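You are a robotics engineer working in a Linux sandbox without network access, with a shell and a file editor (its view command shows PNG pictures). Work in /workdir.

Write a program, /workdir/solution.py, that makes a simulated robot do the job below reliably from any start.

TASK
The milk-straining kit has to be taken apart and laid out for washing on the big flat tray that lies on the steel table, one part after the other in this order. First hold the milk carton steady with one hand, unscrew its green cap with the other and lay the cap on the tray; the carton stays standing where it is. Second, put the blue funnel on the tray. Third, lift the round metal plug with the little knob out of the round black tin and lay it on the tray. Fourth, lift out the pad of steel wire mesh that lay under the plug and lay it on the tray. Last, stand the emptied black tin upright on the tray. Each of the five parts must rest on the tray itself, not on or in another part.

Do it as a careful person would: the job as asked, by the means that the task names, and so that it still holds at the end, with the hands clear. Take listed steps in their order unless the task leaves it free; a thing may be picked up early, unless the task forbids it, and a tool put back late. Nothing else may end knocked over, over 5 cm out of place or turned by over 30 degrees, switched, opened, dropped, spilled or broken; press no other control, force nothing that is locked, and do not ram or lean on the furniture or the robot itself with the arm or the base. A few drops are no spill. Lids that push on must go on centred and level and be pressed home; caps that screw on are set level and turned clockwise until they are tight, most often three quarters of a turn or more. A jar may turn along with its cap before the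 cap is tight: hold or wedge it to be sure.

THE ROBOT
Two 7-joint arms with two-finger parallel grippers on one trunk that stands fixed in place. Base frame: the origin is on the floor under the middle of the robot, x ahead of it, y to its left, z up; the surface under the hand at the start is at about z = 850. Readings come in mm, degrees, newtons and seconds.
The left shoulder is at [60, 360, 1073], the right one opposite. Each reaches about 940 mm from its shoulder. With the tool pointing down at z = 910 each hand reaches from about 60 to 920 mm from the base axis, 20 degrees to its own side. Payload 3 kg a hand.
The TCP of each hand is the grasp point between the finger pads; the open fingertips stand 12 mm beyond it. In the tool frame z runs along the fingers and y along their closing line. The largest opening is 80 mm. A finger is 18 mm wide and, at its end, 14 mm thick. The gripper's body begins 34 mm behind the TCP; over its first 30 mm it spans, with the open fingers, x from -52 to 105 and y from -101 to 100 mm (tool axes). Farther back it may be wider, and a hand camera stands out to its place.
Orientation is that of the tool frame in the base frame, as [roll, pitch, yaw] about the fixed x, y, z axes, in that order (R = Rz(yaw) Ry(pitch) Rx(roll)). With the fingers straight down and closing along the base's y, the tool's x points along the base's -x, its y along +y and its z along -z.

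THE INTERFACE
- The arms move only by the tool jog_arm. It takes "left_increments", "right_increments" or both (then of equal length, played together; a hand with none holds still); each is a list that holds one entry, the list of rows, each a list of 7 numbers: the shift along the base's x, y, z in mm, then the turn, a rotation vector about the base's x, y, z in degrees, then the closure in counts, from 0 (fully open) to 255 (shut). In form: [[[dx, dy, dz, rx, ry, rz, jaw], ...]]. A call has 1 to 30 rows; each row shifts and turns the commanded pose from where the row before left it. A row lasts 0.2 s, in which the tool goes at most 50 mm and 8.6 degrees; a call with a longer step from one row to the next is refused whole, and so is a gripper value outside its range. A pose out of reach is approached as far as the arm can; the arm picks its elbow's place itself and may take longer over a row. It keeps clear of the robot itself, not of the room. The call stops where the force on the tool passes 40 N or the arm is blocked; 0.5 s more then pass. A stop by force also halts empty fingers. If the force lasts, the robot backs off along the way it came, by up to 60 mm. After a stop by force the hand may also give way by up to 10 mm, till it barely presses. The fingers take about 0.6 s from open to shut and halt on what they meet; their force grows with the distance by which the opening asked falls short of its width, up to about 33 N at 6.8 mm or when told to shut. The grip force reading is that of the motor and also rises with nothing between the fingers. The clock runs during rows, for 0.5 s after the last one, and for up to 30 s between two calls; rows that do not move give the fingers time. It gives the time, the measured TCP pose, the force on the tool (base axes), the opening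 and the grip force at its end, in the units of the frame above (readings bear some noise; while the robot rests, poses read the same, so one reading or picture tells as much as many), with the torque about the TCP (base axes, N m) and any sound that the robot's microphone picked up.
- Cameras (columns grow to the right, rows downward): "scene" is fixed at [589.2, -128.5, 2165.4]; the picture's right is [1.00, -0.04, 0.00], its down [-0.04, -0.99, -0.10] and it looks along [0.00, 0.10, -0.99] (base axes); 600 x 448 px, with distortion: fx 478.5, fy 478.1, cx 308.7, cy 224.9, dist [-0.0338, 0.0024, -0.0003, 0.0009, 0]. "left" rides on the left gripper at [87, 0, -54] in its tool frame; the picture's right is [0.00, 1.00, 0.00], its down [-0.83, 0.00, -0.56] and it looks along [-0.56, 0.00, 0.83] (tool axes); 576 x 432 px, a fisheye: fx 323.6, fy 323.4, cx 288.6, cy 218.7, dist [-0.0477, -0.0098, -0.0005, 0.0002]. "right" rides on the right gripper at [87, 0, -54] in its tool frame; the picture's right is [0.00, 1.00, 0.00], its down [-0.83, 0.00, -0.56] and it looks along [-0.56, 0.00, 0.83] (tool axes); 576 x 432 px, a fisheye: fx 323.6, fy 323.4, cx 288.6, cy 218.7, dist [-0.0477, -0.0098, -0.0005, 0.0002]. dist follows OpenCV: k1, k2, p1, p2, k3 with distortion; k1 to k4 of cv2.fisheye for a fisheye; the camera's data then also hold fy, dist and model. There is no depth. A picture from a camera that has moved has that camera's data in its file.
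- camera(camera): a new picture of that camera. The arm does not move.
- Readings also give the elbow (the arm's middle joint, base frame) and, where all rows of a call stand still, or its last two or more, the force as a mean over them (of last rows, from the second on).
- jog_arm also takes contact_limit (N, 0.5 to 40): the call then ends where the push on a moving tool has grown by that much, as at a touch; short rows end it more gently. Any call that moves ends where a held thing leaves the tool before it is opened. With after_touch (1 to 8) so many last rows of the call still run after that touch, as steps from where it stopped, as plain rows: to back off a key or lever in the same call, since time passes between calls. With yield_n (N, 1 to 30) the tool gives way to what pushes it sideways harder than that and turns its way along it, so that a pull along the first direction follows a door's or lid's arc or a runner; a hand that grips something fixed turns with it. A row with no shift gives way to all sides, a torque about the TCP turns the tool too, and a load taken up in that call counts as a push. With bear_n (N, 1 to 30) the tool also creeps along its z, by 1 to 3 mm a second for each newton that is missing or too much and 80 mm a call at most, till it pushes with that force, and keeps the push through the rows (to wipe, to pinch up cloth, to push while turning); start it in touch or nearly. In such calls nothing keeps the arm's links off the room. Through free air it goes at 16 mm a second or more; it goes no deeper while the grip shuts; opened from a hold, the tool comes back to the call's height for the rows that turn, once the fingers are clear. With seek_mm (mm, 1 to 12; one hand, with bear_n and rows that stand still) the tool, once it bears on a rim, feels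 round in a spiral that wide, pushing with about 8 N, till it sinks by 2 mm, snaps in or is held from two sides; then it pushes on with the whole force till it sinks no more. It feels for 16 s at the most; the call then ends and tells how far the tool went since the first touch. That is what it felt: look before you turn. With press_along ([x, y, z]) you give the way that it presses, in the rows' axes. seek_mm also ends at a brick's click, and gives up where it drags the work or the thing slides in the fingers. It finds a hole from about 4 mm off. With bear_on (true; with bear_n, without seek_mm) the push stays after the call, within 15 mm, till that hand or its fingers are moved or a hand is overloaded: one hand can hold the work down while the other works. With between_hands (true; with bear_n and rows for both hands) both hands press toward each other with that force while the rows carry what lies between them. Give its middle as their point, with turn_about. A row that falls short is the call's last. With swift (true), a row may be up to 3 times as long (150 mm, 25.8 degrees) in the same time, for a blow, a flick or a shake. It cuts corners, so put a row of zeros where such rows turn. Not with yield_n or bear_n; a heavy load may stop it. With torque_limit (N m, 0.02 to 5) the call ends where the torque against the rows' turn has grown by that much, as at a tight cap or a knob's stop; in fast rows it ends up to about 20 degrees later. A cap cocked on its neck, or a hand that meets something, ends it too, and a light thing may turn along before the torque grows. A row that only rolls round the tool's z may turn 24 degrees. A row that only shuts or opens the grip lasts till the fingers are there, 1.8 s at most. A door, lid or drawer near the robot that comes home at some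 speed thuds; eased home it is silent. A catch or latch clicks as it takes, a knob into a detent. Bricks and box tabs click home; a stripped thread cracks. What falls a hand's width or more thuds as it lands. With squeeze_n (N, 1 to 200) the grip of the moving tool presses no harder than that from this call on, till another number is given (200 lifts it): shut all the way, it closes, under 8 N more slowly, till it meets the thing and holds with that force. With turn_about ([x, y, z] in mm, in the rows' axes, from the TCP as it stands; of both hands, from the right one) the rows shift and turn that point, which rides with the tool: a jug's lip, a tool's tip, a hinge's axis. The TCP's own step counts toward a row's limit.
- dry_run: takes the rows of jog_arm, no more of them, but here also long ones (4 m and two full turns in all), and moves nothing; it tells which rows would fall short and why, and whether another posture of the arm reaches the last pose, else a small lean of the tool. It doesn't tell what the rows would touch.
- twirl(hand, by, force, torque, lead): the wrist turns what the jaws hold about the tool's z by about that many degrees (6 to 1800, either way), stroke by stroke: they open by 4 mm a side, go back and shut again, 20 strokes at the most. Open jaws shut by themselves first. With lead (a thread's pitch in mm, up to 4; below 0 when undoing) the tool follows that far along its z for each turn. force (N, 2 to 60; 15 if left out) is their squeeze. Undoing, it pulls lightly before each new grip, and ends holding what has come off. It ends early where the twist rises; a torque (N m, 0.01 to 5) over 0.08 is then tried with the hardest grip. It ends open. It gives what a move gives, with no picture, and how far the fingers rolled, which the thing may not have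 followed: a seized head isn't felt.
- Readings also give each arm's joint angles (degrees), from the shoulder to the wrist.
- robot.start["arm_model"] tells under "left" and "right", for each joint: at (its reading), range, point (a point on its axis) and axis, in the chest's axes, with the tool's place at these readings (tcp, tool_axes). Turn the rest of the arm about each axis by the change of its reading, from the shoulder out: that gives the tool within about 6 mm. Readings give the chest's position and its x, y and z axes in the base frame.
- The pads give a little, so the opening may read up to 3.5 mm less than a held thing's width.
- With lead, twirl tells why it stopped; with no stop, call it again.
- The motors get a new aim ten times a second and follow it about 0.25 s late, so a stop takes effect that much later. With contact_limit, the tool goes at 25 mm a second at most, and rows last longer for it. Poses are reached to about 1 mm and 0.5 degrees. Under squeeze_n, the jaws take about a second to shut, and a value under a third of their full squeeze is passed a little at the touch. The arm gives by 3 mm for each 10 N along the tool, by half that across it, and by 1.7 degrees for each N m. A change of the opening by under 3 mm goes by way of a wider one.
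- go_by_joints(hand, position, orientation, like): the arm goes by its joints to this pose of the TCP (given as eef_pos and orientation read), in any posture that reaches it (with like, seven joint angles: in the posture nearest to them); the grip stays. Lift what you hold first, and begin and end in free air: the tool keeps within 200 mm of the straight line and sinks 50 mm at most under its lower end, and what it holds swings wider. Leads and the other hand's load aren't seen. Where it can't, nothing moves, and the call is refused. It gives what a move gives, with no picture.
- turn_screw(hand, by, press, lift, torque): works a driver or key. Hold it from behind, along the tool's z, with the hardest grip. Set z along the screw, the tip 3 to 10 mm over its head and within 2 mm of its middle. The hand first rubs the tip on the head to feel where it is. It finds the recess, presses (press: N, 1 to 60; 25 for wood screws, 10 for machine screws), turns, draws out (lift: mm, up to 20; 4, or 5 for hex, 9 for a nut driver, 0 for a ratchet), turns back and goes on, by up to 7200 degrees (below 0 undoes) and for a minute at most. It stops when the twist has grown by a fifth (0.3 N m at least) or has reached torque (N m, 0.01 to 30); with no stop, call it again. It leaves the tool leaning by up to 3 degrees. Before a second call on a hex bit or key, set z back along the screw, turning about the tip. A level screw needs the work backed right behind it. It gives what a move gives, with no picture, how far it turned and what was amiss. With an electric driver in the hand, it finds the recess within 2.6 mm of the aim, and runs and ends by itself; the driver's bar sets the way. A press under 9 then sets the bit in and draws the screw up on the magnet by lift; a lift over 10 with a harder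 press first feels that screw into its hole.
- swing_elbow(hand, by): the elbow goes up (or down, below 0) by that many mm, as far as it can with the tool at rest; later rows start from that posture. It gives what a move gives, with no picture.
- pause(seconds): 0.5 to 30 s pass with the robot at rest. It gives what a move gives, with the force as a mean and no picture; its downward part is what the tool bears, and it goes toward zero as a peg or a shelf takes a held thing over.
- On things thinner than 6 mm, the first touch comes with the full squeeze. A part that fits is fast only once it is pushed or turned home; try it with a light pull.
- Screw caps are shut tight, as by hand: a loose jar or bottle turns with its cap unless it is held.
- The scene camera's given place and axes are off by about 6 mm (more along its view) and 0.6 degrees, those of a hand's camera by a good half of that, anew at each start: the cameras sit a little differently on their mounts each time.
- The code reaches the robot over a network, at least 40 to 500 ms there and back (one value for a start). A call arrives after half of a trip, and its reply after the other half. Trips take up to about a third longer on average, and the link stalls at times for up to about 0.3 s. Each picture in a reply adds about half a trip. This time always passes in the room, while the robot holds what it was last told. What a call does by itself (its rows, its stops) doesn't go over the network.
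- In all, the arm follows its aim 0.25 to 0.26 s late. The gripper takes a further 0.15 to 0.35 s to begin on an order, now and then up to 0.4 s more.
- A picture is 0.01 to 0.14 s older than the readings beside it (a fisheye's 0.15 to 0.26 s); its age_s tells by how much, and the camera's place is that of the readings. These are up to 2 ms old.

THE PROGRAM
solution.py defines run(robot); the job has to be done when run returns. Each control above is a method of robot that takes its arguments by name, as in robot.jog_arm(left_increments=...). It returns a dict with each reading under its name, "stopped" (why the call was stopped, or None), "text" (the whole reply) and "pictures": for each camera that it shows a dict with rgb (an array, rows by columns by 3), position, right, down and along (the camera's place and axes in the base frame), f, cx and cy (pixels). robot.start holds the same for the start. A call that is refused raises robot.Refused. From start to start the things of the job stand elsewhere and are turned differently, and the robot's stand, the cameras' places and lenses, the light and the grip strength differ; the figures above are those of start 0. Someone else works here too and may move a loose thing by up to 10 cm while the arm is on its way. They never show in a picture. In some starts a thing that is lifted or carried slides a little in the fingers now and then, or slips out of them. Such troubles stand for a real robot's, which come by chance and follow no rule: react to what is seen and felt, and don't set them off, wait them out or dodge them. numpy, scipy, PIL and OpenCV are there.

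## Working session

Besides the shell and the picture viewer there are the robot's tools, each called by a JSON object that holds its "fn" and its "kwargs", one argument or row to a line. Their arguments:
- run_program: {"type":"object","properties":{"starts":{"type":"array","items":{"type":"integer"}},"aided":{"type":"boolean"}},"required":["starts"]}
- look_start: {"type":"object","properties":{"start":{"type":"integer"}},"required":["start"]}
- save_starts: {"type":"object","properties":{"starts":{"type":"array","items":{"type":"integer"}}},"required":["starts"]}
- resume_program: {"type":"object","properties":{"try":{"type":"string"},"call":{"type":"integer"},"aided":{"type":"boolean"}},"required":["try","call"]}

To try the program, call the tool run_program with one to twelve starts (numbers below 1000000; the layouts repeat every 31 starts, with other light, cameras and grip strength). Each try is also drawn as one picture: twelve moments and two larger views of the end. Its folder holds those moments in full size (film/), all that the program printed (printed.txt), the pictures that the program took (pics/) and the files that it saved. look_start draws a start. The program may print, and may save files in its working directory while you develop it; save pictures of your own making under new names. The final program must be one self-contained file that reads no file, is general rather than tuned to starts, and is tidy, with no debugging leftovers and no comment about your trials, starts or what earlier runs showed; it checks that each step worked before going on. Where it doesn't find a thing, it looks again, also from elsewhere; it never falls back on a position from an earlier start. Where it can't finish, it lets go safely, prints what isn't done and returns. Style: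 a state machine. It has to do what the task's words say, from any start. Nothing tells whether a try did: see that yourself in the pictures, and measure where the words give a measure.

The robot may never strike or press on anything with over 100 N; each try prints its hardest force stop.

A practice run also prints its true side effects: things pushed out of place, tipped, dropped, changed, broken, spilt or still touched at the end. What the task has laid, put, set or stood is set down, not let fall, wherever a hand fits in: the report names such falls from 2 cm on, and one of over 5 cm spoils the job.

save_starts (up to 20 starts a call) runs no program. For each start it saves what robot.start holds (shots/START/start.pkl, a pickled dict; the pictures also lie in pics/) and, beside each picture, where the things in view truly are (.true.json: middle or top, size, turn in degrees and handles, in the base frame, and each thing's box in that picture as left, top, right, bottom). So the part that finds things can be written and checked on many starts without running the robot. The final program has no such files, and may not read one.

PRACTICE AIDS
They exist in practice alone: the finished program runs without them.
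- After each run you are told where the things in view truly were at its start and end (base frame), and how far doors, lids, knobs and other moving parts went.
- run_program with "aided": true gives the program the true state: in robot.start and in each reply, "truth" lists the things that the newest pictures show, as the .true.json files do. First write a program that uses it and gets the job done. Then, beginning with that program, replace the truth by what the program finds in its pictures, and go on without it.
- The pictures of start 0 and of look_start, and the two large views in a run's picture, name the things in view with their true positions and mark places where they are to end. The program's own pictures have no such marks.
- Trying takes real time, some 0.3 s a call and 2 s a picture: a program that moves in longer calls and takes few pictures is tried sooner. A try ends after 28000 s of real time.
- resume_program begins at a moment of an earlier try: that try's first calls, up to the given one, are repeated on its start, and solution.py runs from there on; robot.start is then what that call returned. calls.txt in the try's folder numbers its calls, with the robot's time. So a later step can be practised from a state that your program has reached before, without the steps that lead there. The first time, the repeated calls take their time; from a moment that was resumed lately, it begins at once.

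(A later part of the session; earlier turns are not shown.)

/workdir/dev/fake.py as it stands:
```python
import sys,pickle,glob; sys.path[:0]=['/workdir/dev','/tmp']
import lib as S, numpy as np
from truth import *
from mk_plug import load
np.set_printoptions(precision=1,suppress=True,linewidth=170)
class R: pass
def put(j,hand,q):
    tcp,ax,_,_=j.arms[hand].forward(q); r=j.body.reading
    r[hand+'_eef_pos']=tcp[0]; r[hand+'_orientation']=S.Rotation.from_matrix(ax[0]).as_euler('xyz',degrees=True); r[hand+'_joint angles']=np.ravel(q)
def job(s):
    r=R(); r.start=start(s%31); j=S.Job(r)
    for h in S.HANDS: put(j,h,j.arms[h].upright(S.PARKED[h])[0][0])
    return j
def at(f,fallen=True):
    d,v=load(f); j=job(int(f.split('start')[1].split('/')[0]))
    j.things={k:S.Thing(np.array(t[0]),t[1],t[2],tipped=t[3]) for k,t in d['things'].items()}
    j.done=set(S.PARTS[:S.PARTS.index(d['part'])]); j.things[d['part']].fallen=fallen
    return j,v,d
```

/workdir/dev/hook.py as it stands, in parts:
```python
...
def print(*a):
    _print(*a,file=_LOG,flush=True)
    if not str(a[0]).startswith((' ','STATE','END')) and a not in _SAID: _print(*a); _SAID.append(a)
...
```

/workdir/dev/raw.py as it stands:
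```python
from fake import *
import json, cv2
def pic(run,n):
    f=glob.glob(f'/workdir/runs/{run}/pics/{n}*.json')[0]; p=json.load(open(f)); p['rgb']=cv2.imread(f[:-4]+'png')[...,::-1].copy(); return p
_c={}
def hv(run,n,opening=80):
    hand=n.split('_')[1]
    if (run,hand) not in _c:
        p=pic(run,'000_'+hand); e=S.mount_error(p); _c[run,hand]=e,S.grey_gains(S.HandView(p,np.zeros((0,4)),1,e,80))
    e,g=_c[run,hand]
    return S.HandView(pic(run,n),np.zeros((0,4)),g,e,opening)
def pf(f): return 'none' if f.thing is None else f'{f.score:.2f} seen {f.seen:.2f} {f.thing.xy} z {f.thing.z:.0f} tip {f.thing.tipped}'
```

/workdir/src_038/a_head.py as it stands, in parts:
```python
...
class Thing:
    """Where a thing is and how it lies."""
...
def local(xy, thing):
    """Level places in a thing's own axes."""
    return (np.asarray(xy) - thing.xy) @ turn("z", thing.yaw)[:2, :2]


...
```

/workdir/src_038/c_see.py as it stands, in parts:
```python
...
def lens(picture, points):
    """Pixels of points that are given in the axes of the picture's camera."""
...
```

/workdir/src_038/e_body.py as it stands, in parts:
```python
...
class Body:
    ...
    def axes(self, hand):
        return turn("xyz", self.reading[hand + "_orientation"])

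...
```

View /workdir/view/ends.png

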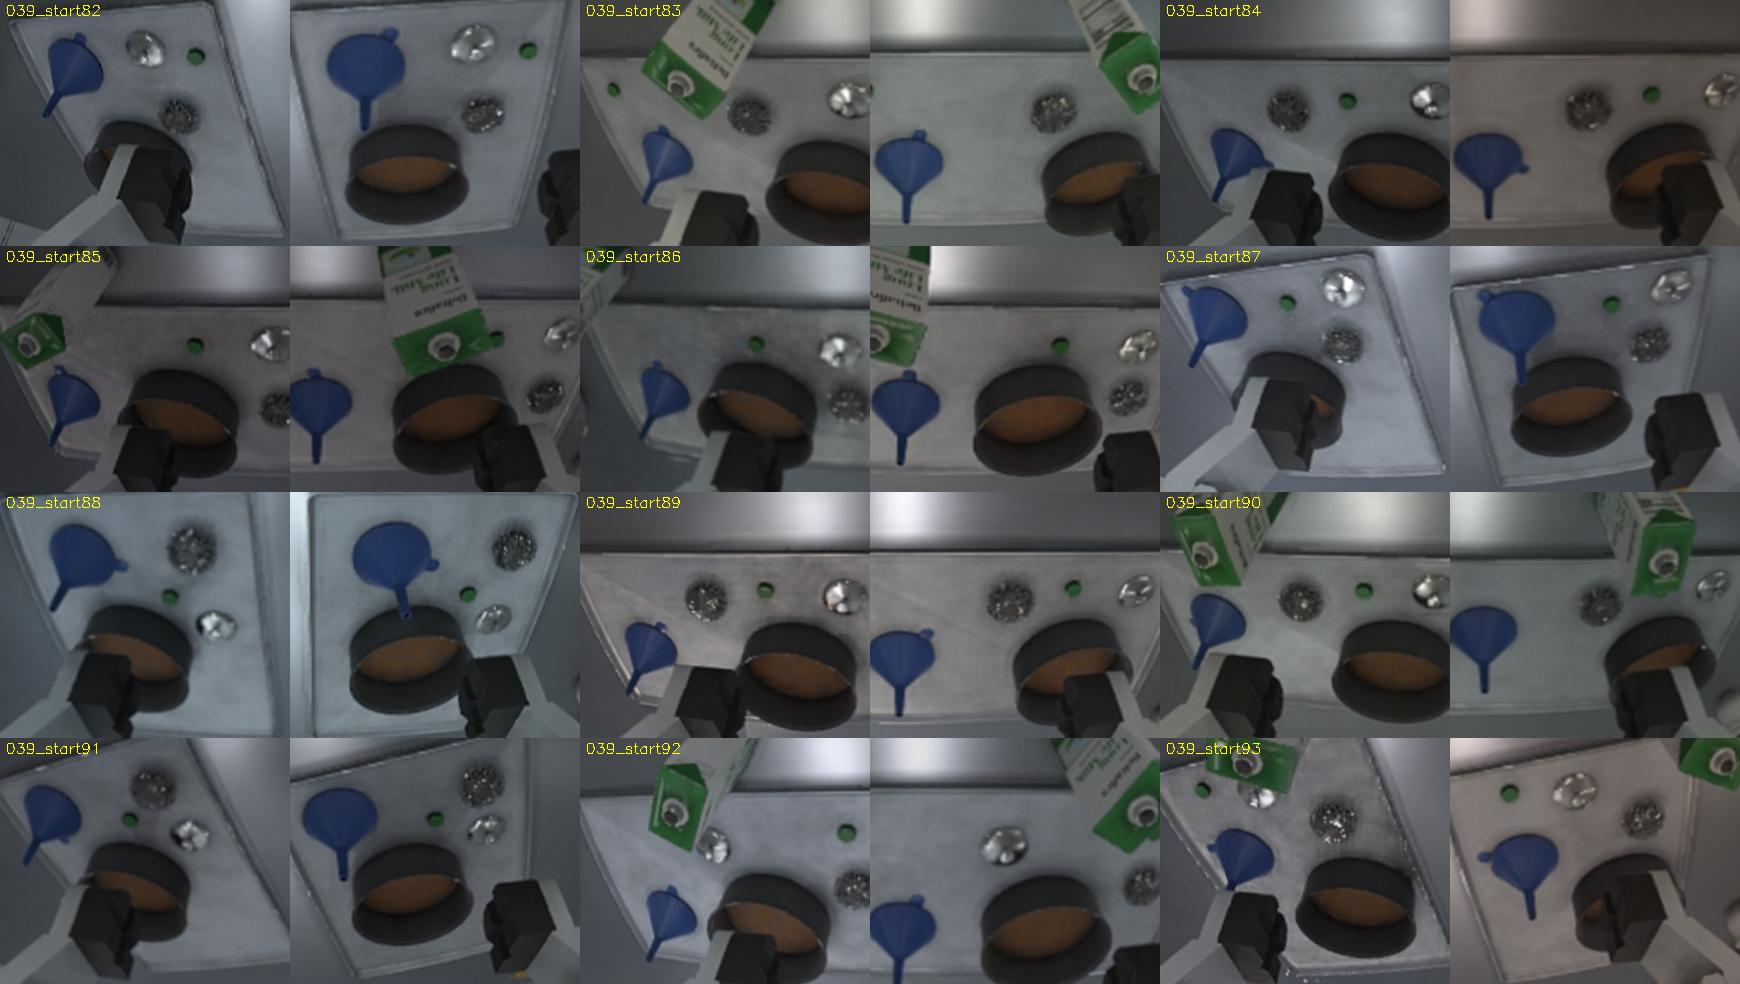

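```bash
cd /workdir && cmp solution.py solution_038.py && echo identical && wc -l solution.py && grep -n -i -E "truth|open\(|pickle|imwrite|\.json|start [0-9]|trial" solution.py | head -20; ls; cat dev/ends.py | head -80
```

```text
identical
1787 solution.py
build.sh
dev
pics
runs
shots
solution.py
solution_038.py
src
src_011
src_024
src_025
src_032
src_037
src_038
start0
view
import sys,glob
from raw import *
T=[]
for r in sorted(glob.glob(f'/workdir/runs/{sys.argv[1]}_start*')):
    run=r.split('/')[-1]; names=sorted(f.split('/')[-1][:-5] for f in glob.glob(r+'/pics/*.json'))
    last=max(i for i,n in enumerate(names) if 'scene' in n)
    vs=[hv(run,n) for n in names[last+1:last+3]]
    tray=S.search_tray([hv(run,n) for n in names[3:7] if 'scene' not in n]).thing
    caps=[S.refine(v,'cap',S.Thing(tray.xy+[-130,dy],S.FLOOR),150) for v in vs for dy in (-130,130)]
    cap=S.best_of(caps); v=vs[caps.index(cap)//2]
    print(run,'cap',pf(cap),'to rim',(S.TRAY_HALF-abs(S.local(cap.thing.xy,tray))).min().round())
    ims=[]
    for v in vs:
        p=S.lens(v.picture,(np.r_[tray.xy+[-70,0],860]-v.eye)@v.axes.T)
        ims.append(cv2.resize(cv2.getRectSubPix(v.picture['rgb'][...,::-1].copy(),(200,170),tuple(map(float,p))),(290,246),interpolation=cv2.INTER_CUBIC))
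    im=np.hstack(ims); cv2.putText(im,run,(5,15),0,0.5,(0,255,255),1); T.append(im)
T+=[T[0]*0]*(-len(T)%3)
cv2.imwrite('/workdir/view/ends.png',np.vstack([np.hstack(T[i:i+3]) for i in range(0,len(T),3)]))
```

{"fn": "run_program", "kwargs": {
  "starts": [94,95,96,97,98,99,100,101,102,103,104,105]
}}

```text
start 94: the program ran to its end; ended at 359 s after 154 calls; force stops 0; side effects: none; picture: runs/040_start94/film.png
truly, at the start (base frame, mm): long life milk carton middle [413.0, -45.0, 951.0], turned -152.0 degrees; funnel middle [378.0, -234.0, 912.0], turned -110.0 degrees; baking tray middle [804.0, -208.0, 860.0], turned -3.0 degrees; plug middle [420.0, 150.0, 902.0], turned -90.0 degrees; steel scourer middle [420.0, 150.0, 871.0], turned -90.0 degrees; cake tin middle [420.0, 150.0, 887.0], turned -90.0 degrees; lid middle [413.0, -45.0, 1051.0], turned -152.0 degrees; pastry brush middle [670.0, 300.0, 855.0], turned -78.0 degrees; deep steel basin middle [502.0, -589.0, 889.0], turned -90.0 degrees
truly, at the end (base frame, mm): long life milk carton middle [413.0, -44.0, 951.0], turned -152.0 degrees; funnel middle [623.0, -275.0, 916.0], turned -109.0 degrees; baking tray middle [804.0, -208.0, 860.0], turned -3.0 degrees; plug middle [647.0, -87.0, 867.0], turned -68.0 degrees; steel scourer middle [784.0, -104.0, 871.0], turned -100.0 degrees; cake tin middle [915.0, -240.0, 891.0], turned -87.0 degrees; deep steel basin middle [502.0, -589.0, 889.0], turned -90.0 degrees
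grasp (plug): the part slipped from the left hand
hover (tin): the tin has moved
All five parts lie on the tray.

start 95: the program ran to its end; ended at 317 s after 134 calls; force stops 0; side effects: none; picture: runs/040_start95/film.png
truly, at the start (base frame, mm): long life milk carton middle [485.0, -154.0, 951.0], turned 163.0 degrees; funnel middle [314.0, -240.0, 912.0], turned -83.0 degrees; baking tray middle [750.0, -60.0, 860.0], turned -90.0 degrees; plug middle [370.0, 200.0, 902.0], turned -90.0 degrees; steel scourer middle [370.0, 200.0, 871.0], turned -90.0 degrees; cake tin middle [370.0, 200.0, 887.0], turned -90.0 degrees; lid middle [485.0, -154.0, 1051.0], turned 163.0 degrees; pastry brush middle [620.0, 350.0, 855.0], turned -78.0 degrees
truly, at the end (base frame, mm): long life milk carton middle [485.0, -153.0, 951.0], turned 163.0 degrees; funnel middle [796.0, 111.0, 916.0], turned -87.0 degrees; baking tray middle [750.0, -60.0, 860.0], turned -90.0 degrees; plug middle [650.0, 7.0, 867.0], turned -94.0 degrees; steel scourer middle [714.0, -76.0, 871.0], turned -109.0 degrees; cake tin middle [806.0, -230.0, 891.0], turned -145.0 degrees; deep steel basin middle [452.0, -540.0, 889.0], turned -90.0 degrees
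All five parts lie on the tray.

start 96: the program ran to its end; ended at 348 s after 137 calls; force stops 0; side effects: none; picture: runs/040_start96/film.png
truly, at the start (base frame, mm): long life milk carton middle [318.0, -73.0, 951.0], turned 19.0 degrees; funnel middle [337.0, -244.0, 912.0], turned -109.0 degrees; baking tray middle [848.0, -47.0, 860.0], turned -10.0 degrees; plug middle [370.0, 250.0, 902.0], turned -90.0 degrees; steel scourer middle [370.0, 250.0, 871.0], turned -90.0 degrees; cake tin middle [370.0, 250.0, 887.0], turned -90.0 degrees; lid middle [318.0, -73.0, 1051.0], turned 19.0 degrees; pastry brush middle [620.0, 400.0, 855.0], turned -78.0 degrees
truly, at the end (base frame, mm): long life milk carton middle [318.0, -72.0, 951.0], turned 19.0 degrees; funnel middle [645.0, -84.0, 916.0], turned -108.0 degrees; baking tray middle [849.0, -47.0, 860.0], turned -10.0 degrees; plug middle [664.0, 111.0, 867.0], turned -94.0 degrees; steel scourer middle [771.0, 67.0, 871.0], turned -52.0 degrees; cake tin middle [888.0, -93.0, 891.0], turned -152.0 degrees; deep steel basin middle [452.0, -490.0, 889.0], turned -90.0 degrees
All five parts lie on the tray.

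start 97: the program ran to its end; ended at 379 s after 142 calls; force stops 1, the hardest at 40 N; side effects: none; picture: runs/040_start97/film.png
truly, at the start (base frame, mm): long life milk carton middle [347.0, -96.0, 951.0], turned 0.0 degrees; funnel middle [341.0, -235.0, 912.0], turned 45.0 degrees; baking tray middle [750.0, -60.0, 860.0], turned -90.0 degrees; plug middle [370.0, 200.0, 902.0], turned -90.0 degrees; steel scourer middle [370.0, 200.0, 871.0], turned -90.0 degrees; cake tin middle [370.0, 200.0, 887.0], turned -90.0 degrees; lid middle [347.0, -96.0, 1051.0], turned 0.0 degrees
truly, at the end (base frame, mm): long life milk carton middle [347.0, -96.0, 951.0], turned -1.0 degrees; funnel middle [813.0, -216.0, 916.0], turned 47.0 degrees; baking tray middle [750.0, -60.0, 860.0], turned -90.0 degrees; plug middle [636.0, 150.0, 867.0], turned -83.0 degrees; steel scourer middle [654.0, -92.0, 871.0], turned -112.0 degrees; cake tin middle [797.0, 59.0, 891.0], turned 140.0 degrees; deep steel basin middle [452.0, -539.0, 889.0], turned -90.0 degrees
grasp (pad): the left arm was stopped: stopped in row 2 (left hand): the force on the tool passed its limit at 40 N (the readings are from after the stop); the commanded pose is now the measured one
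All five parts lie on the tray.

start 98: the program ran to its end; ended at 342 s after 149 calls; force stops 0; side effects: none; picture: runs/040_start98/film.png
truly, at the start (base frame, mm): long life milk carton middle [349.0, -191.0, 951.0], turned -169.0 degrees; funnel middle [486.0, -318.0, 912.0], turned -92.0 degrees; baking tray middle [930.0, -229.0, 860.0], turned 91.0 degrees; plug middle [420.0, 150.0, 902.0], turned -90.0 degrees; steel scourer middle [420.0, 150.0, 871.0], turned -90.0 degrees; cake tin middle [420.0, 150.0, 887.0], turned -90.0 degrees; lid middle [349.0, -191.0, 1051.0], turned -169.0 degrees; pastry brush middle [670.0, 300.0, 855.0], turned -78.0 degrees
truly, at the end (base frame, mm): long life milk carton middle [349.0, -190.0, 951.0], turned -169.0 degrees; funnel middle [833.0, -434.0, 916.0], turned -88.0 degrees; baking tray middle [930.0, -229.0, 860.0], turned 91.0 degrees; plug middle [796.0, -279.0, 867.0], turned -108.0 degrees; steel scourer middle [796.0, -79.0, 871.0], turned -55.0 degrees; cake tin middle [926.0, -215.0, 891.0], turned -140.0 degrees; deep steel basin middle [502.0, -589.0, 889.0], turned -90.0 degrees
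place (tin): the part slipped from the right hand
pick (tin): the tin was not where it had been
All five parts lie on the tray.

start 99: the program ran to its end; ended at 297 s after 131 calls; force stops 0; side effects: none; picture: runs/040_start99/film.png
truly, at the start (base frame, mm): long life milk carton middle [425.0, -138.0, 951.0], turned -95.0 degrees; funnel middle [427.0, -324.0, 912.0], turned 0.0 degrees; baking tray middle [800.0, -60.0, 860.0], turned -90.0 degrees; plug middle [420.0, 200.0, 902.0], turned -90.0 degrees; steel scourer middle [420.0, 200.0, 871.0], turned -90.0 degrees; cake tin middle [420.0, 200.0, 887.0], turned -90.0 degrees; lid middle [425.0, -138.0, 1051.0], turned -95.0 degrees; pastry brush middle [670.0, 350.0, 855.0], turned -78.0 degrees
truly, at the end (base frame, mm): long life milk carton middle [425.0, -138.0, 951.0], turned -95.0 degrees; funnel middle [819.0, -216.0, 916.0], turned 3.0 degrees; baking tray middle [800.0, -60.0, 860.0], turned -90.0 degrees; plug middle [677.0, 154.0, 867.0], turned -84.0 degrees; steel scourer middle [706.0, -43.0, 871.0], turned -92.0 degrees; cake tin middle [842.0, 77.0, 891.0], turned -134.0 degrees; deep steel basin middle [502.0, -539.0, 889.0], turned -90.0 degrees
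All five parts lie on the tray.

start 100: the program ran to its end; ended at 375 s after 140 calls; force stops 0; side effects: none; picture: runs/040_start100/film.png
truly, at the start (base frame, mm): long life milk carton middle [462.0, 36.0, 951.0], turned 160.0 degrees; funnel middle [362.0, -173.0, 912.0], turned 13.0 degrees; baking tray middle [916.0, -54.0, 860.0], turned 172.0 degrees; plug middle [370.0, 250.0, 902.0], turned -90.0 degrees; steel scourer middle [370.0, 250.0, 871.0], turned -90.0 degrees; cake tin middle [370.0, 250.0, 887.0], turned -90.0 degrees; lid middle [462.0, 36.0, 1051.0], turned 160.0 degrees; pastry brush middle [620.0, 400.0, 855.0], turned -78.0 degrees
truly, at the end (base frame, mm): long life milk carton middle [462.0, 36.0, 951.0], turned 160.0 degrees; funnel middle [748.0, 68.0, 916.0], turned 6.0 degrees; baking tray middle [916.0, -54.0, 860.0], turned 172.0 degrees; plug middle [664.0, -112.0, 867.0], turned -87.0 degrees; steel scourer middle [759.0, -161.0, 871.0], turned -89.0 degrees; cake tin middle [898.0, -74.0, 891.0], turned -133.0 degrees; deep steel basin middle [452.0, -490.0, 889.0], turned -90.0 degrees
All five parts lie on the tray.

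start 101: the program ran to its end; ended at 346 s after 139 calls; force stops 0; side effects: none; picture: runs/040_start101/film.png
truly, at the start (base frame, mm): long life milk carton middle [411.0, -18.0, 951.0], turned -88.0 degrees; funnel middle [434.0, -196.0, 912.0], turned -150.0 degrees; baking tray middle [861.0, -47.0, 860.0], turned -177.0 degrees; plug middle [420.0, 200.0, 902.0], turned -90.0 degrees; steel scourer middle [420.0, 200.0, 871.0], turned -90.0 degrees; cake tin middle [420.0, 200.0, 887.0], turned -90.0 degrees; lid middle [411.0, -18.0, 1051.0], turned -88.0 degrees; pastry brush middle [670.0, 350.0, 855.0], turned -78.0 degrees
truly, at the end (base frame, mm): long life milk carton middle [410.0, -18.0, 951.0], turned -88.0 degrees; funnel middle [669.0, -155.0, 916.0], turned -155.0 degrees; baking tray middle [861.0, -47.0, 860.0], turned -177.0 degrees; plug middle [772.0, 68.0, 867.0], turned -118.0 degrees; steel scourer middle [647.0, 55.0, 871.0], turned -88.0 degrees; cake tin middle [892.0, -86.0, 891.0], turned -57.0 degrees; deep steel basin middle [502.0, -539.0, 889.0], turned -90.0 degrees
All five parts lie on the tray.

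start 102: the program ran to its end; ended at 368 s after 153 calls; force stops 0; side effects: none; picture: runs/040_start102/film.png
truly, at the start (base frame, mm): long life milk carton middle [377.0, 9.0, 951.0], turned 146.0 degrees; funnel middle [379.0, -221.0, 912.0], turned 18.0 degrees; baking tray middle [832.0, -128.0, 860.0], turned 11.0 degrees; plug middle [370.0, 200.0, 902.0], turned -90.0 degrees; steel scourer middle [370.0, 200.0, 871.0], turned -90.0 degrees; cake tin middle [370.0, 200.0, 887.0], turned -90.0 degrees; lid middle [377.0, 9.0, 1051.0], turned 146.0 degrees; pastry brush middle [620.0, 350.0, 855.0], turned -78.0 degrees
truly, at the end (base frame, mm): long life milk carton middle [377.0, 8.0, 951.0], turned 146.0 degrees; funnel middle [687.0, -239.0, 916.0], turned 21.0 degrees; baking tray middle [832.0, -128.0, 860.0], turned 11.0 degrees; plug middle [602.0, -53.0, 867.0], turned -98.0 degrees; steel scourer middle [738.0, -27.0, 871.0], turned -120.0 degrees; cake tin middle [900.0, -145.0, 891.0], turned 105.0 degrees; deep steel basin middle [452.0, -540.0, 889.0], turned -90.0 degrees
place (pad): the part slipped from the left hand
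All five parts lie on the tray.

start 103: the program ran to its end; ended at 401 s after 148 calls; force stops 0; side effects: none; picture: runs/040_start103/film.png
truly, at the start (base frame, mm): long life milk carton middle [541.0, -121.0, 951.0], turned 95.0 degrees; funnel middle [352.0, 3.0, 912.0], turned 159.0 degrees; baking tray middle [800.0, -10.0, 860.0], turned -90.0 degrees; plug middle [420.0, 250.0, 902.0], turned -90.0 degrees; steel scourer middle [420.0, 250.0, 871.0], turned -90.0 degrees; cake tin middle [420.0, 250.0, 887.0], turned -90.0 degrees; lid middle [541.0, -121.0, 1051.0], turned 94.0 degrees; pastry brush middle [670.0, 400.0, 855.0], turned -78.0 degrees
truly, at the end (base frame, mm): long life milk carton middle [541.0, -121.0, 951.0], turned 94.0 degrees; funnel middle [801.0, -184.0, 916.0], turned 152.0 degrees; baking tray middle [800.0, -10.0, 860.0], turned -90.0 degrees; plug middle [677.0, 207.0, 867.0], turned -44.0 degrees; steel scourer middle [720.0, -26.0, 871.0], turned -78.0 degrees; cake tin middle [845.0, 134.0, 891.0], turned -151.0 degrees; deep steel basin middle [502.0, -489.0, 889.0], turned -90.0 degrees
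place (plug): the part slipped from the left hand
pick (plug): the plug was not where it had been
All five parts lie on the tray.

start 104: the program ran to its end; ended at 336 s after 135 calls; force stops 0; side effects: none; picture: runs/040_start104/film.png
truly, at the start (base frame, mm): long life milk carton middle [388.0, -63.0, 951.0], turned 137.0 degrees; funnel middle [503.0, -325.0, 912.0], turned 102.0 degrees; baking tray middle [850.0, -110.0, 860.0], turned -90.0 degrees; plug middle [470.0, 150.0, 902.0], turned -90.0 degrees; steel scourer middle [470.0, 150.0, 871.0], turned -90.0 degrees; cake tin middle [470.0, 150.0, 887.0], turned -90.0 degrees; lid middle [388.0, -63.0, 1051.0], turned 137.0 degrees; pastry brush middle [720.0, 300.0, 855.0], turned -78.0 degrees
truly, at the end (base frame, mm): long life milk carton middle [387.0, -64.0, 951.0], turned 137.0 degrees; funnel middle [819.0, -282.0, 916.0], turned 98.0 degrees; baking tray middle [850.0, -110.0, 860.0], turned -90.0 degrees; plug middle [713.0, 115.0, 867.0], turned -82.0 degrees; steel scourer middle [800.0, 96.0, 871.0], turned -80.0 degrees; cake tin middle [818.0, -71.0, 891.0], turned -90.0 degrees; deep steel basin middle [552.0, -589.0, 889.0], turned -90.0 degrees
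hover (funnel): the funnel has moved
All five parts lie on the tray.

start 105: the program ran to its end; ended at 434 s after 193 calls; force stops 0; side effects: none; picture: runs/040_start105/film.png
truly, at the start (base frame, mm): long life milk carton middle [532.0, 97.0, 951.0], turned -82.0 degrees; funnel middle [311.0, -266.0, 912.0], turned -16.0 degrees; baking tray middle [912.0, -59.0, 860.0], turned 98.0 degrees; plug middle [370.0, 250.0, 902.0], turned -90.0 degrees; steel scourer middle [370.0, 250.0, 871.0], turned -90.0 degrees; cake tin middle [370.0, 250.0, 887.0], turned -90.0 degrees; lid middle [532.0, 97.0, 1051.0], turned -82.0 degrees; pastry brush middle [620.0, 400.0, 855.0], turned -78.0 degrees; deep steel basin middle [452.0, -490.0, 889.0], turned -90.0 degrees
truly, at the end (base frame, mm): long life milk carton middle [532.0, 97.0, 951.0], turned -82.0 degrees; funnel middle [810.0, 116.0, 916.0], turned -4.0 degrees; baking tray middle [912.0, -59.0, 860.0], turned 98.0 degrees; plug middle [763.0, -82.0, 871.0], turned -62.0 degrees; steel scourer middle [813.0, -290.0, 871.0], turned -100.0 degrees; cake tin middle [908.0, -141.0, 891.0], turned -136.0 degrees; deep steel basin middle [452.0, -490.0, 889.0], turned -90.0 degrees
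place (plug): the part slipped from the right hand
pick (plug): the plug was not where it had been
confirm (plug): the plug is not seen to lie on the tray
place (plug): the part slipped from the right hand
pick (plug): the plug was not where it had been
All five parts lie on the tray.
```

```bash
cd /workdir/dev && python3 ends.py 040
```

```text
040_start100 cap 0.55 seen 1.00 [674.5 -55.8] z 854 tip 0.0 to rim 63.0
040_start101 cap 0.56 seen 1.00 [728.2 -22.2] z 854 tip 0.0 to rim 167.0
040_start102 cap 0.56 seen 1.00 [ 669.4 -101.5] z 854 tip 0.0 to rim 141.0
040_start103 cap 0.60 seen 1.00 [682.4  84.8] z 854 tip 0.0 to rim 85.0
040_start104 cap 0.62 seen 1.00 [710.2   0.7] z 854 tip 0.0 to rim 66.0
040_start105 cap 0.54 seen 1.00 [740.8  -6. ] z 854 tip 0.0 to rim 53.0
040_start94 cap 0.58 seen 1.00 [ 776.4 -329.3] z 854 tip 0.0 to rim 73.0
040_start95 cap 0.61 seen 1.00 [625.3 160.9] z 854 tip 0.0 to rim 79.0
040_start96 cap 0.58 seen 1.00 [ 757.8 -179.1] z 854 tip 0.0 to rim 54.0
040_start97 cap 0.52 seen 1.00 [ 638.8 -257.3] z 854 tip 0.0 to rim 93.0
040_start98 cap 0.62 seen 1.00 [ 789. -204.] z 854 tip 0.0 to rim 61.0
040_start99 cap 0.59 seen 1.00 [ 661.1 -283.7] z 854 tip 0.0 to rim 64.0
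```

View /workdir/view/ends.png

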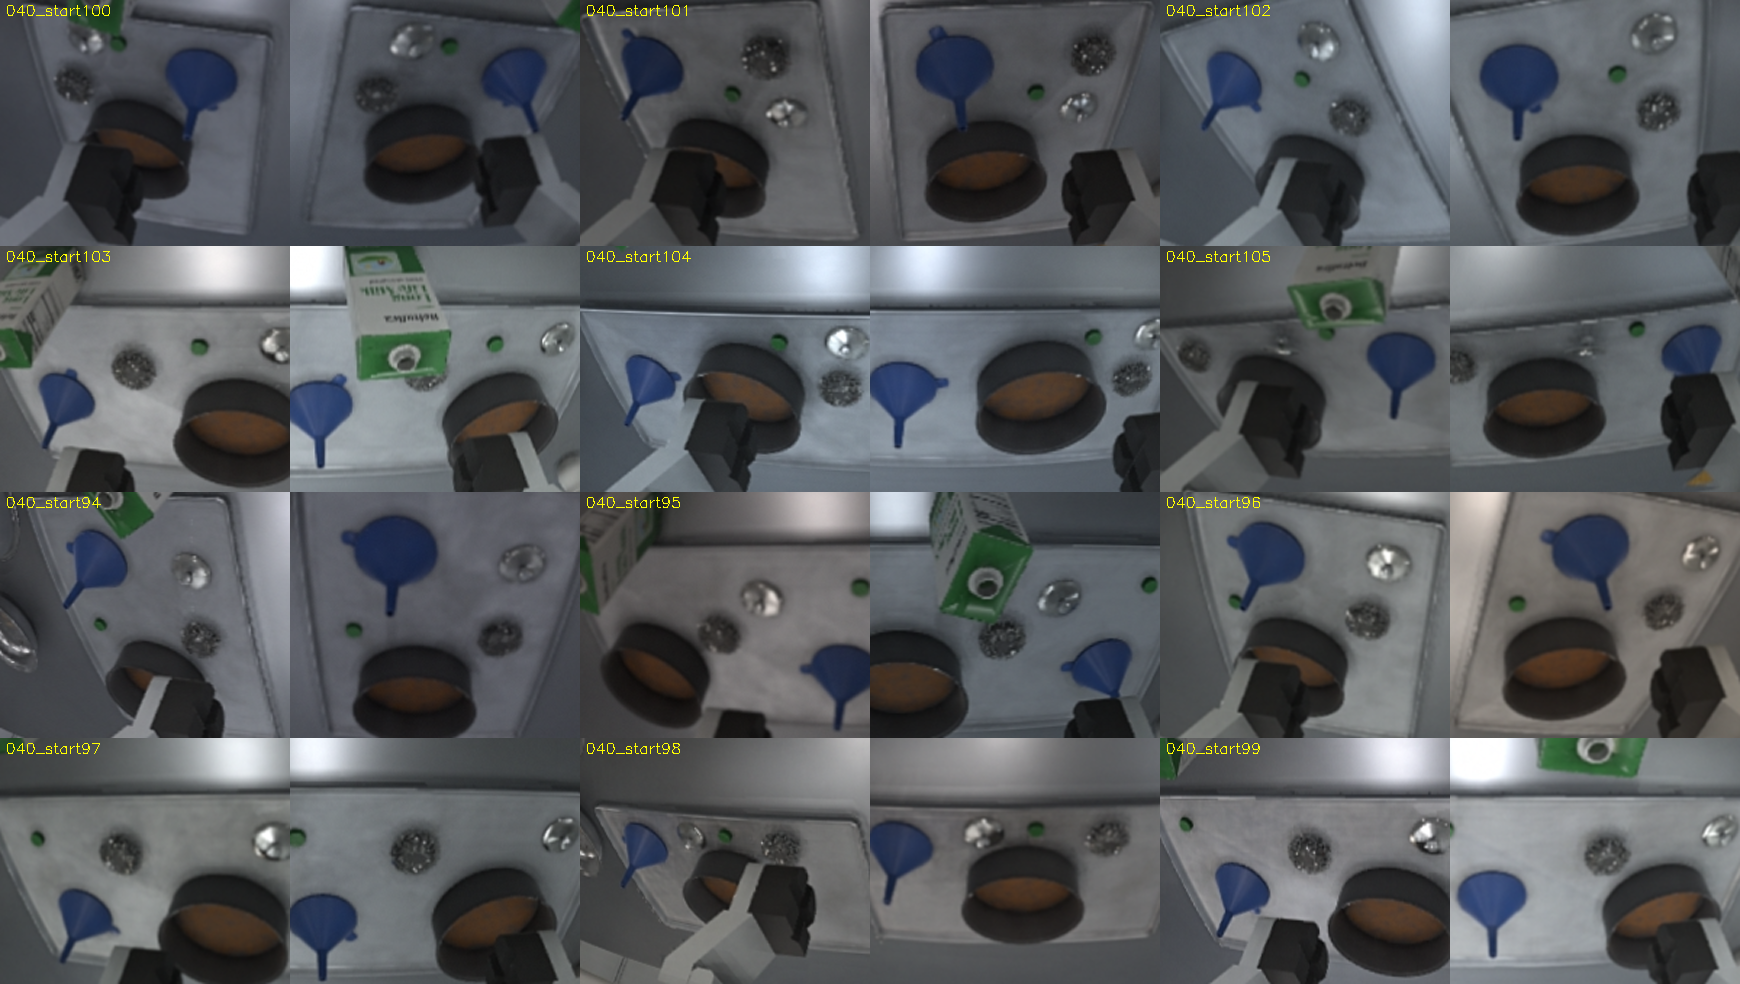

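View /workdir/runs/040_start105/film.png

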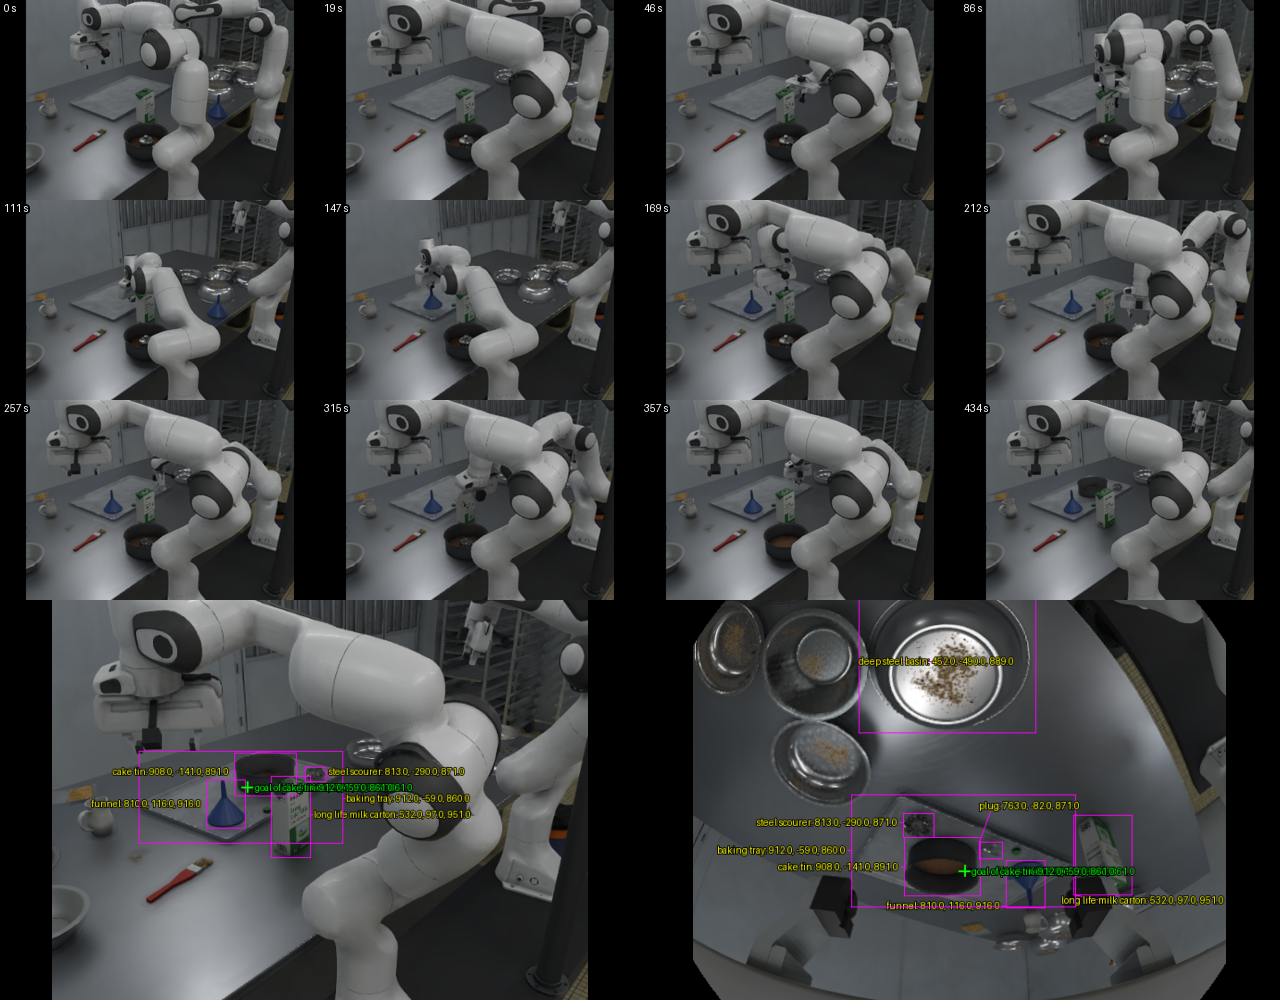

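```bash
cd /workdir && cat runs/040_start105/printed.txt; ls runs/040_start105/pics/*.png | sed 's/.*\///' | tr '\n' ' '; echo; cut -c1-170 runs/040_start105/calls.txt | sed -n 70,160p; grep -n "TRAY_HALF" solution.py | head -3
```

```text
place (plug): the part slipped from the right hand
pick (plug): the plug was not where it had been
confirm (plug): the plug is not seen to lie on the tray
place (plug): the part slipped from the right hand
pick (plug): the plug was not where it had been
All five parts lie on the tray.
000_left.png 000_right.png 000_scene.png 002_left.png 005_right.png 007_left.png 010_right.png 011_scene.png 015_right.png 019_left.png 029_left.png 035_left.png 056_scene.png 064_left.png 067_left.png 069_left.png 078_scene.png 086_left.png 090_right.png 098_right.png 110_right.png 112_right.png 121_scene.png 128_right.png 132_right.png 134_right.png 146_right.png 148_right.png 150_right.png 158_scene.png 165_right.png 168_right.png 170_right.png 179_right.png 181_right.png 189_scene.png 196_right.png 198_right.png 201_right.png 208_scene.png 215_right.png 217_scene.png 219_left.png 221_right.png 224_right.png 
70 169.2 s jog_arm
71 169.4 s camera
72 171.3 s jog_arm
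73 173.4 s go_by_joints
74 175.2 s go_by_joints
75 177.0 s go_by_joints
76 178.7 s go_by_joints
77 181.4 s jog_arm
78 181.4 s camera
79 183.1 s jog_arm
80 186.1 s jog_arm
81 188.1 s jog_arm
82 189.5 s jog_arm
83 192.9 s jog_arm
84 193.7 s jog_arm
85 195.0 s jog_arm
86 196.6 s jog_arm
87 200.3 s jog_arm
88 200.3 s camera
89 203.9 s jog_arm
90 204.0 s camera
91 210.6 s jog_arm
92 212.2 s jog_arm
93 217.4 s jog_arm
94 219.0 s jog_arm
95 220.4 s jog_arm
96 227.5 s jog_arm
97 227.6 s camera
98 232.0 s jog_arm
99 233.2 s jog_arm
100 234.2 s jog_arm
101 235.4 s jog_arm
102 237.0 s jog_arm
103 237.8 s jog_arm
104 237.9 s camera
105 240.0 s jog_arm
106 245.0 s jog_arm
107 245.1 s camera
108 250.1 s jog_arm
109 250.2 s camera
110 252.3 s jog_arm
111 257.1 s jog_arm
112 259.0 s jog_arm
113 260.4 s jog_arm
114 262.8 s jog_arm
115 263.6 s jog_arm
116 265.0 s jog_arm
117 266.6 s jog_arm
118 272.5 s jog_arm
119 272.6 s camera
120 274.9 s jog_arm
121 275.0 s camera
122 280.2 s jog_arm
123 280.3 s camera
124 284.9 s jog_arm
125 286.5 s jog_arm
126 291.5 s jog_arm
127 293.2 s jog_arm
128 294.6 s jog_arm
129 299.2 s jog_arm
130 299.2 s camera
131 303.3 s jog_arm
132 304.6 s jog_arm
133 305.5 s jog_arm
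134 306.7 s jog_arm
135 308.3 s jog_arm
136 309.1 s jog_arm
137 309.2 s camera
138 315.4 s jog_arm
139 315.5 s camera
140 318.9 s jog_arm
141 319.0 s camera
142 320.6 s jog_arm
143 324.6 s jog_arm
144 325.8 s jog_arm
145 328.4 s jog_arm
146 329.6 s jog_arm
147 331.2 s jog_arm
148 334.8 s jog_arm
149 334.9 s camera
150 338.3 s jog_arm
151 338.3 s camera
152 340.0 s jog_arm
153 344.8 s jog_arm
154 346.5 s jog_arm
155 347.9 s jog_arm
156 354.8 s jog_arm
157 357.0 s jog_arm
158 357.1 s camera
159 361.4 s jog_arm
160 362.8 s jog_arm
24:TRAY_HALF = np.array([300.0, 200.0])
253:            for angle, (out, length) in zip(thing.yaw + np.arange(0, 360, 90), [TRAY_HALF, TRAY_HALF[::-1]] * 2):
605:    size = norm(TRAY_HALF) + 10
```

```bash
cd /workdir && cat dev/raw.py; ls dev src; sed -n 1,120p solution.py
```

```text
from fake import *
import json, cv2
def pic(run,n):
    f=glob.glob(f'/workdir/runs/{run}/pics/{n}*.json')[0]; p=json.load(open(f)); p['rgb']=cv2.imread(f[:-4]+'png')[...,::-1].copy(); return p
_c={}
def hv(run,n,opening=80):
    hand=n.split('_')[1]
    if (run,hand) not in _c:
        p=pic(run,'000_'+hand); e=S.mount_error(p); _c[run,hand]=e,S.grey_gains(S.HandView(p,np.zeros((0,4)),1,e,80))
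    e,g=_c[run,hand]
    return S.HandView(pic(run,n),np.zeros((0,4)),g,e,opening)
def pf(f): return 'none' if f.thing is None else f'{f.score:.2f} seen {f.seen:.2f} {f.thing.xy} z {f.thing.z:.0f} tip {f.thing.tipped}'
dev:
base.py
cam.py
e_pad.py
e_pad2.py
ends.py
exp.sh
f_plug.py
fake.py
hook.py
kin.py
lg.sh
m_plug.py
mk_plug.py
mk_plug2.py
mont.py
ov.py
padlog.py
padyaw.py
plugf.pkl
plugs.pkl
plugs2.pkl
raw.py
sheet.py
show.py
sub.py
t60.py
t69.py
t_50.py
t_54.py
t_55.py
t_fall.py
t_hold.py
t_lay.py
t_pf.py
t_pl2.py
t_pl3.py
t_pl4.py
t_plug.py
t_reach.py
t_scene.py
t_see.py
t_see0.py
t_spot.py
t_tip.py
t_tray.py
t_tray2.py
t_tray3.py
t_tray4.py
t_tray5.py
t_tray6.py
t_wait.py
truth.py

src:
a_head.py
b_arm.py
c_see.py
d_plan.py
e_body.py
f_job.py
"""Take the milk-straining kit apart and lay it out on the baking tray.

Lengths are in mm, angles in degrees, places in the base frame.  The file holds, in this order:
the sizes of the things, the model of the arms, the picture work, the planning, the motions,
and the state machine that does the job.
"""
from collections import Counter, namedtuple
from contextlib import suppress
from copy import copy
from dataclasses import dataclass, replace

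import cv2
import numpy as np
from scipy import ndimage
from scipy.spatial.transform import Rotation

HANDS = ("left", "right")
OTHER = {"left": "right", "right": "left"}
SIDE = {"left": -1, "right": 1}

TABLE = 850.0
FLOOR = TABLE + 4            # the inside of the tray, and of the tin
CLUTTER = TABLE + 82         # other kitchenware on the table is taken to be this high
TRAY_HALF = np.array([300.0, 200.0])
TRAY_TOP = TABLE + 20
CARTON_HALF = np.array([45.0, 30.5])
CARTON_SHOULDER = TABLE + 188
CAP_TOP = TABLE + 206
TIN_WALL = 100.0             # radius of the middle of the tin's wall

# Outlines of the round parts as they stand: (radius, height over the foot).
PROFILE = {
    "cap": [(13.3, 0), (13, 8), (11.5, 11)],
    "funnel": [(57.5, 0), (57.5, 8), (8.5, 70), (6, 125)],
    "plug": [(34, 1), (33, 4), (5, 10), (9, 21), (5, 27)],
    "pad": [(22, 2), (35, 11), (36, 18), (34, 25), (20, 33)],
    "tin": [(97, 0), (103, 75)],
}
PARTS = tuple(PROFILE)

# How a part lies if a fall has tipped it over: the angle of its axis from the vertical, and the heights
# on that axis of the point that then counts as its place and of the point where it is then gripped.
TIPPED = {"cap": (90, 5.5, 5.5), "funnel": (114, 38, 97), "plug": (141, 3, 3)}
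PROPPED = (44, 57)           # the same angle for a plug that has slid off the pad and leans on it


class Trouble(Exception):
    """A step did not work."""


class NoWay(Trouble):
    """A motion could not be planned or was refused; nothing has moved."""


class Slip(Trouble):
    """The robot has felt a held thing go."""


@dataclass
class Thing:
    """Where a thing is and how it lies."""
    xy: np.ndarray           # the middle of its foot
    z: float = TABLE         # the height that it rests on
    yaw: float = 0.0
    lean: float = 0.0        # toward its yaw, where it stands on an edge of the tray
    fallen: bool = False
    tipped: float = 0.0      # the angle by which it has tipped toward its yaw

    @property
    def attitude(self):
        return self.tipped, self.lean > 0


def turn(axis, angle):
    return Rotation.from_euler(axis, angle, degrees=True).as_matrix()


def heading(angle):
    """The level unit vector(s) at this angle from the base's x."""
    return np.stack([np.cos(np.radians(angle)), np.sin(np.radians(angle))], -1)


def bearing(vector):
    vector = np.asarray(vector)
    return np.degrees(np.arctan2(vector[..., 1], vector[..., 0]))


def wrap(angle, period=360):
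    return (angle + period / 2) % period - period / 2


def norm(vector):
    return np.linalg.norm(vector, axis=-1)


def local(xy, thing):
    """Level places in a thing's own axes."""
    return (np.asarray(xy) - thing.xy) @ turn("z", thing.yaw)[:2, :2]


def placed(name, thing, points):
    """Where points of an upright thing (from the middle of its foot) are as it lies now."""
    if thing.tipped:
        middle, (cos, sin) = TIPPED[name][1], heading(thing.tipped)
        low = min((height - middle) * cos - radius * sin for radius, height in PROFILE[name])
        points = (points - np.array([0, 0, middle])) @ turn("y", thing.tipped).T - [0, 0, low]
    elif thing.lean:
        points = points @ turn("y", thing.lean).T
    return points @ turn("z", thing.yaw).T + [*thing.xy, thing.z]


def hulls(name, thing):
    """The thing as convex pieces, each a set of points; of the carton, only the green top."""
    if name == "carton":
        (a, b), top = CARTON_HALF, CARTON_SHOULDER - TABLE
        corners = [(u * a, v * (b - 1), top - drop) for u in (-1, 1) for v in (-1, 1) for drop in (0, 12)]
        return placed(name, thing, np.array([corners + [(-a, 0, top - 28), (a, 0, top - 28)]]))
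    ring = heading(np.arange(0, 360, 10))
    rings = [np.c_[ring * radius, np.full(len(ring), height)] for radius, height in PROFILE[name]]
    return placed(name, thing, np.array([np.r_[a, b] for a, b in zip(rings, rings[1:])]))
```

```bash
cd /workdir/dev && cat > t105.py <<'EOF'
from raw import *
run='040_start105'
T=[]
for n,xy in [('132_right',None),('134_right',None),('146_right',None),('148_right',None),('150_right',None),('165_right',None),('168_right',None),('170_right',None),('179_right',None),('181_right',None),('196_right',None),('198_right',None),('201_right',None),('215_right',None),('219_left',None),('221_right',None)]:
    p=pic(run,n); im=cv2.resize(p['rgb'][...,::-1].copy(),(432,324)); cv2.putText(im,n,(5,15),0,0.5,(0,255,255),1); T.append(im)
cv2.imwrite('/workdir/view/t105.png',np.vstack([np.hstack(T[i:i+4]) for i in range(0,16,4)]))
T=[]
for n in ['198_right','201_right','215_right','219_left','221_right','224_right']:
    v=hv(run,n); p=S.lens(v.picture,(np.array([763,-82,866.])-v.eye)@v.axes.T)
    im=cv2.resize(cv2.getRectSubPix(v.picture['rgb'][...,::-1].copy(),(110,90),tuple(map(float,p))),(550,450),interpolation=cv2.INTER_CUBIC); cv2.putText(im,n,(5,15),0,0.5,(0,255,255),1); T.append(im)
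cv2.imwrite('/workdir/view/t105b.png',np.vstack([np.hstack(T[i:i+3]) for i in range(0,6,3)]))
tray=S.Thing(np.array([912.,-59]),850,98)
print('to rim',S.TRAY_HALF-abs(S.local(np.array([763.,-82]),tray)),'to tin',np.hypot(908-763,-141+82),'to cap',np.hypot(763-741,-82+6))
EOF
python3 t105.py
```

```text
to rim [298.   49.2] to tin 156.5439235486322 to cap 79.12016177940993
```

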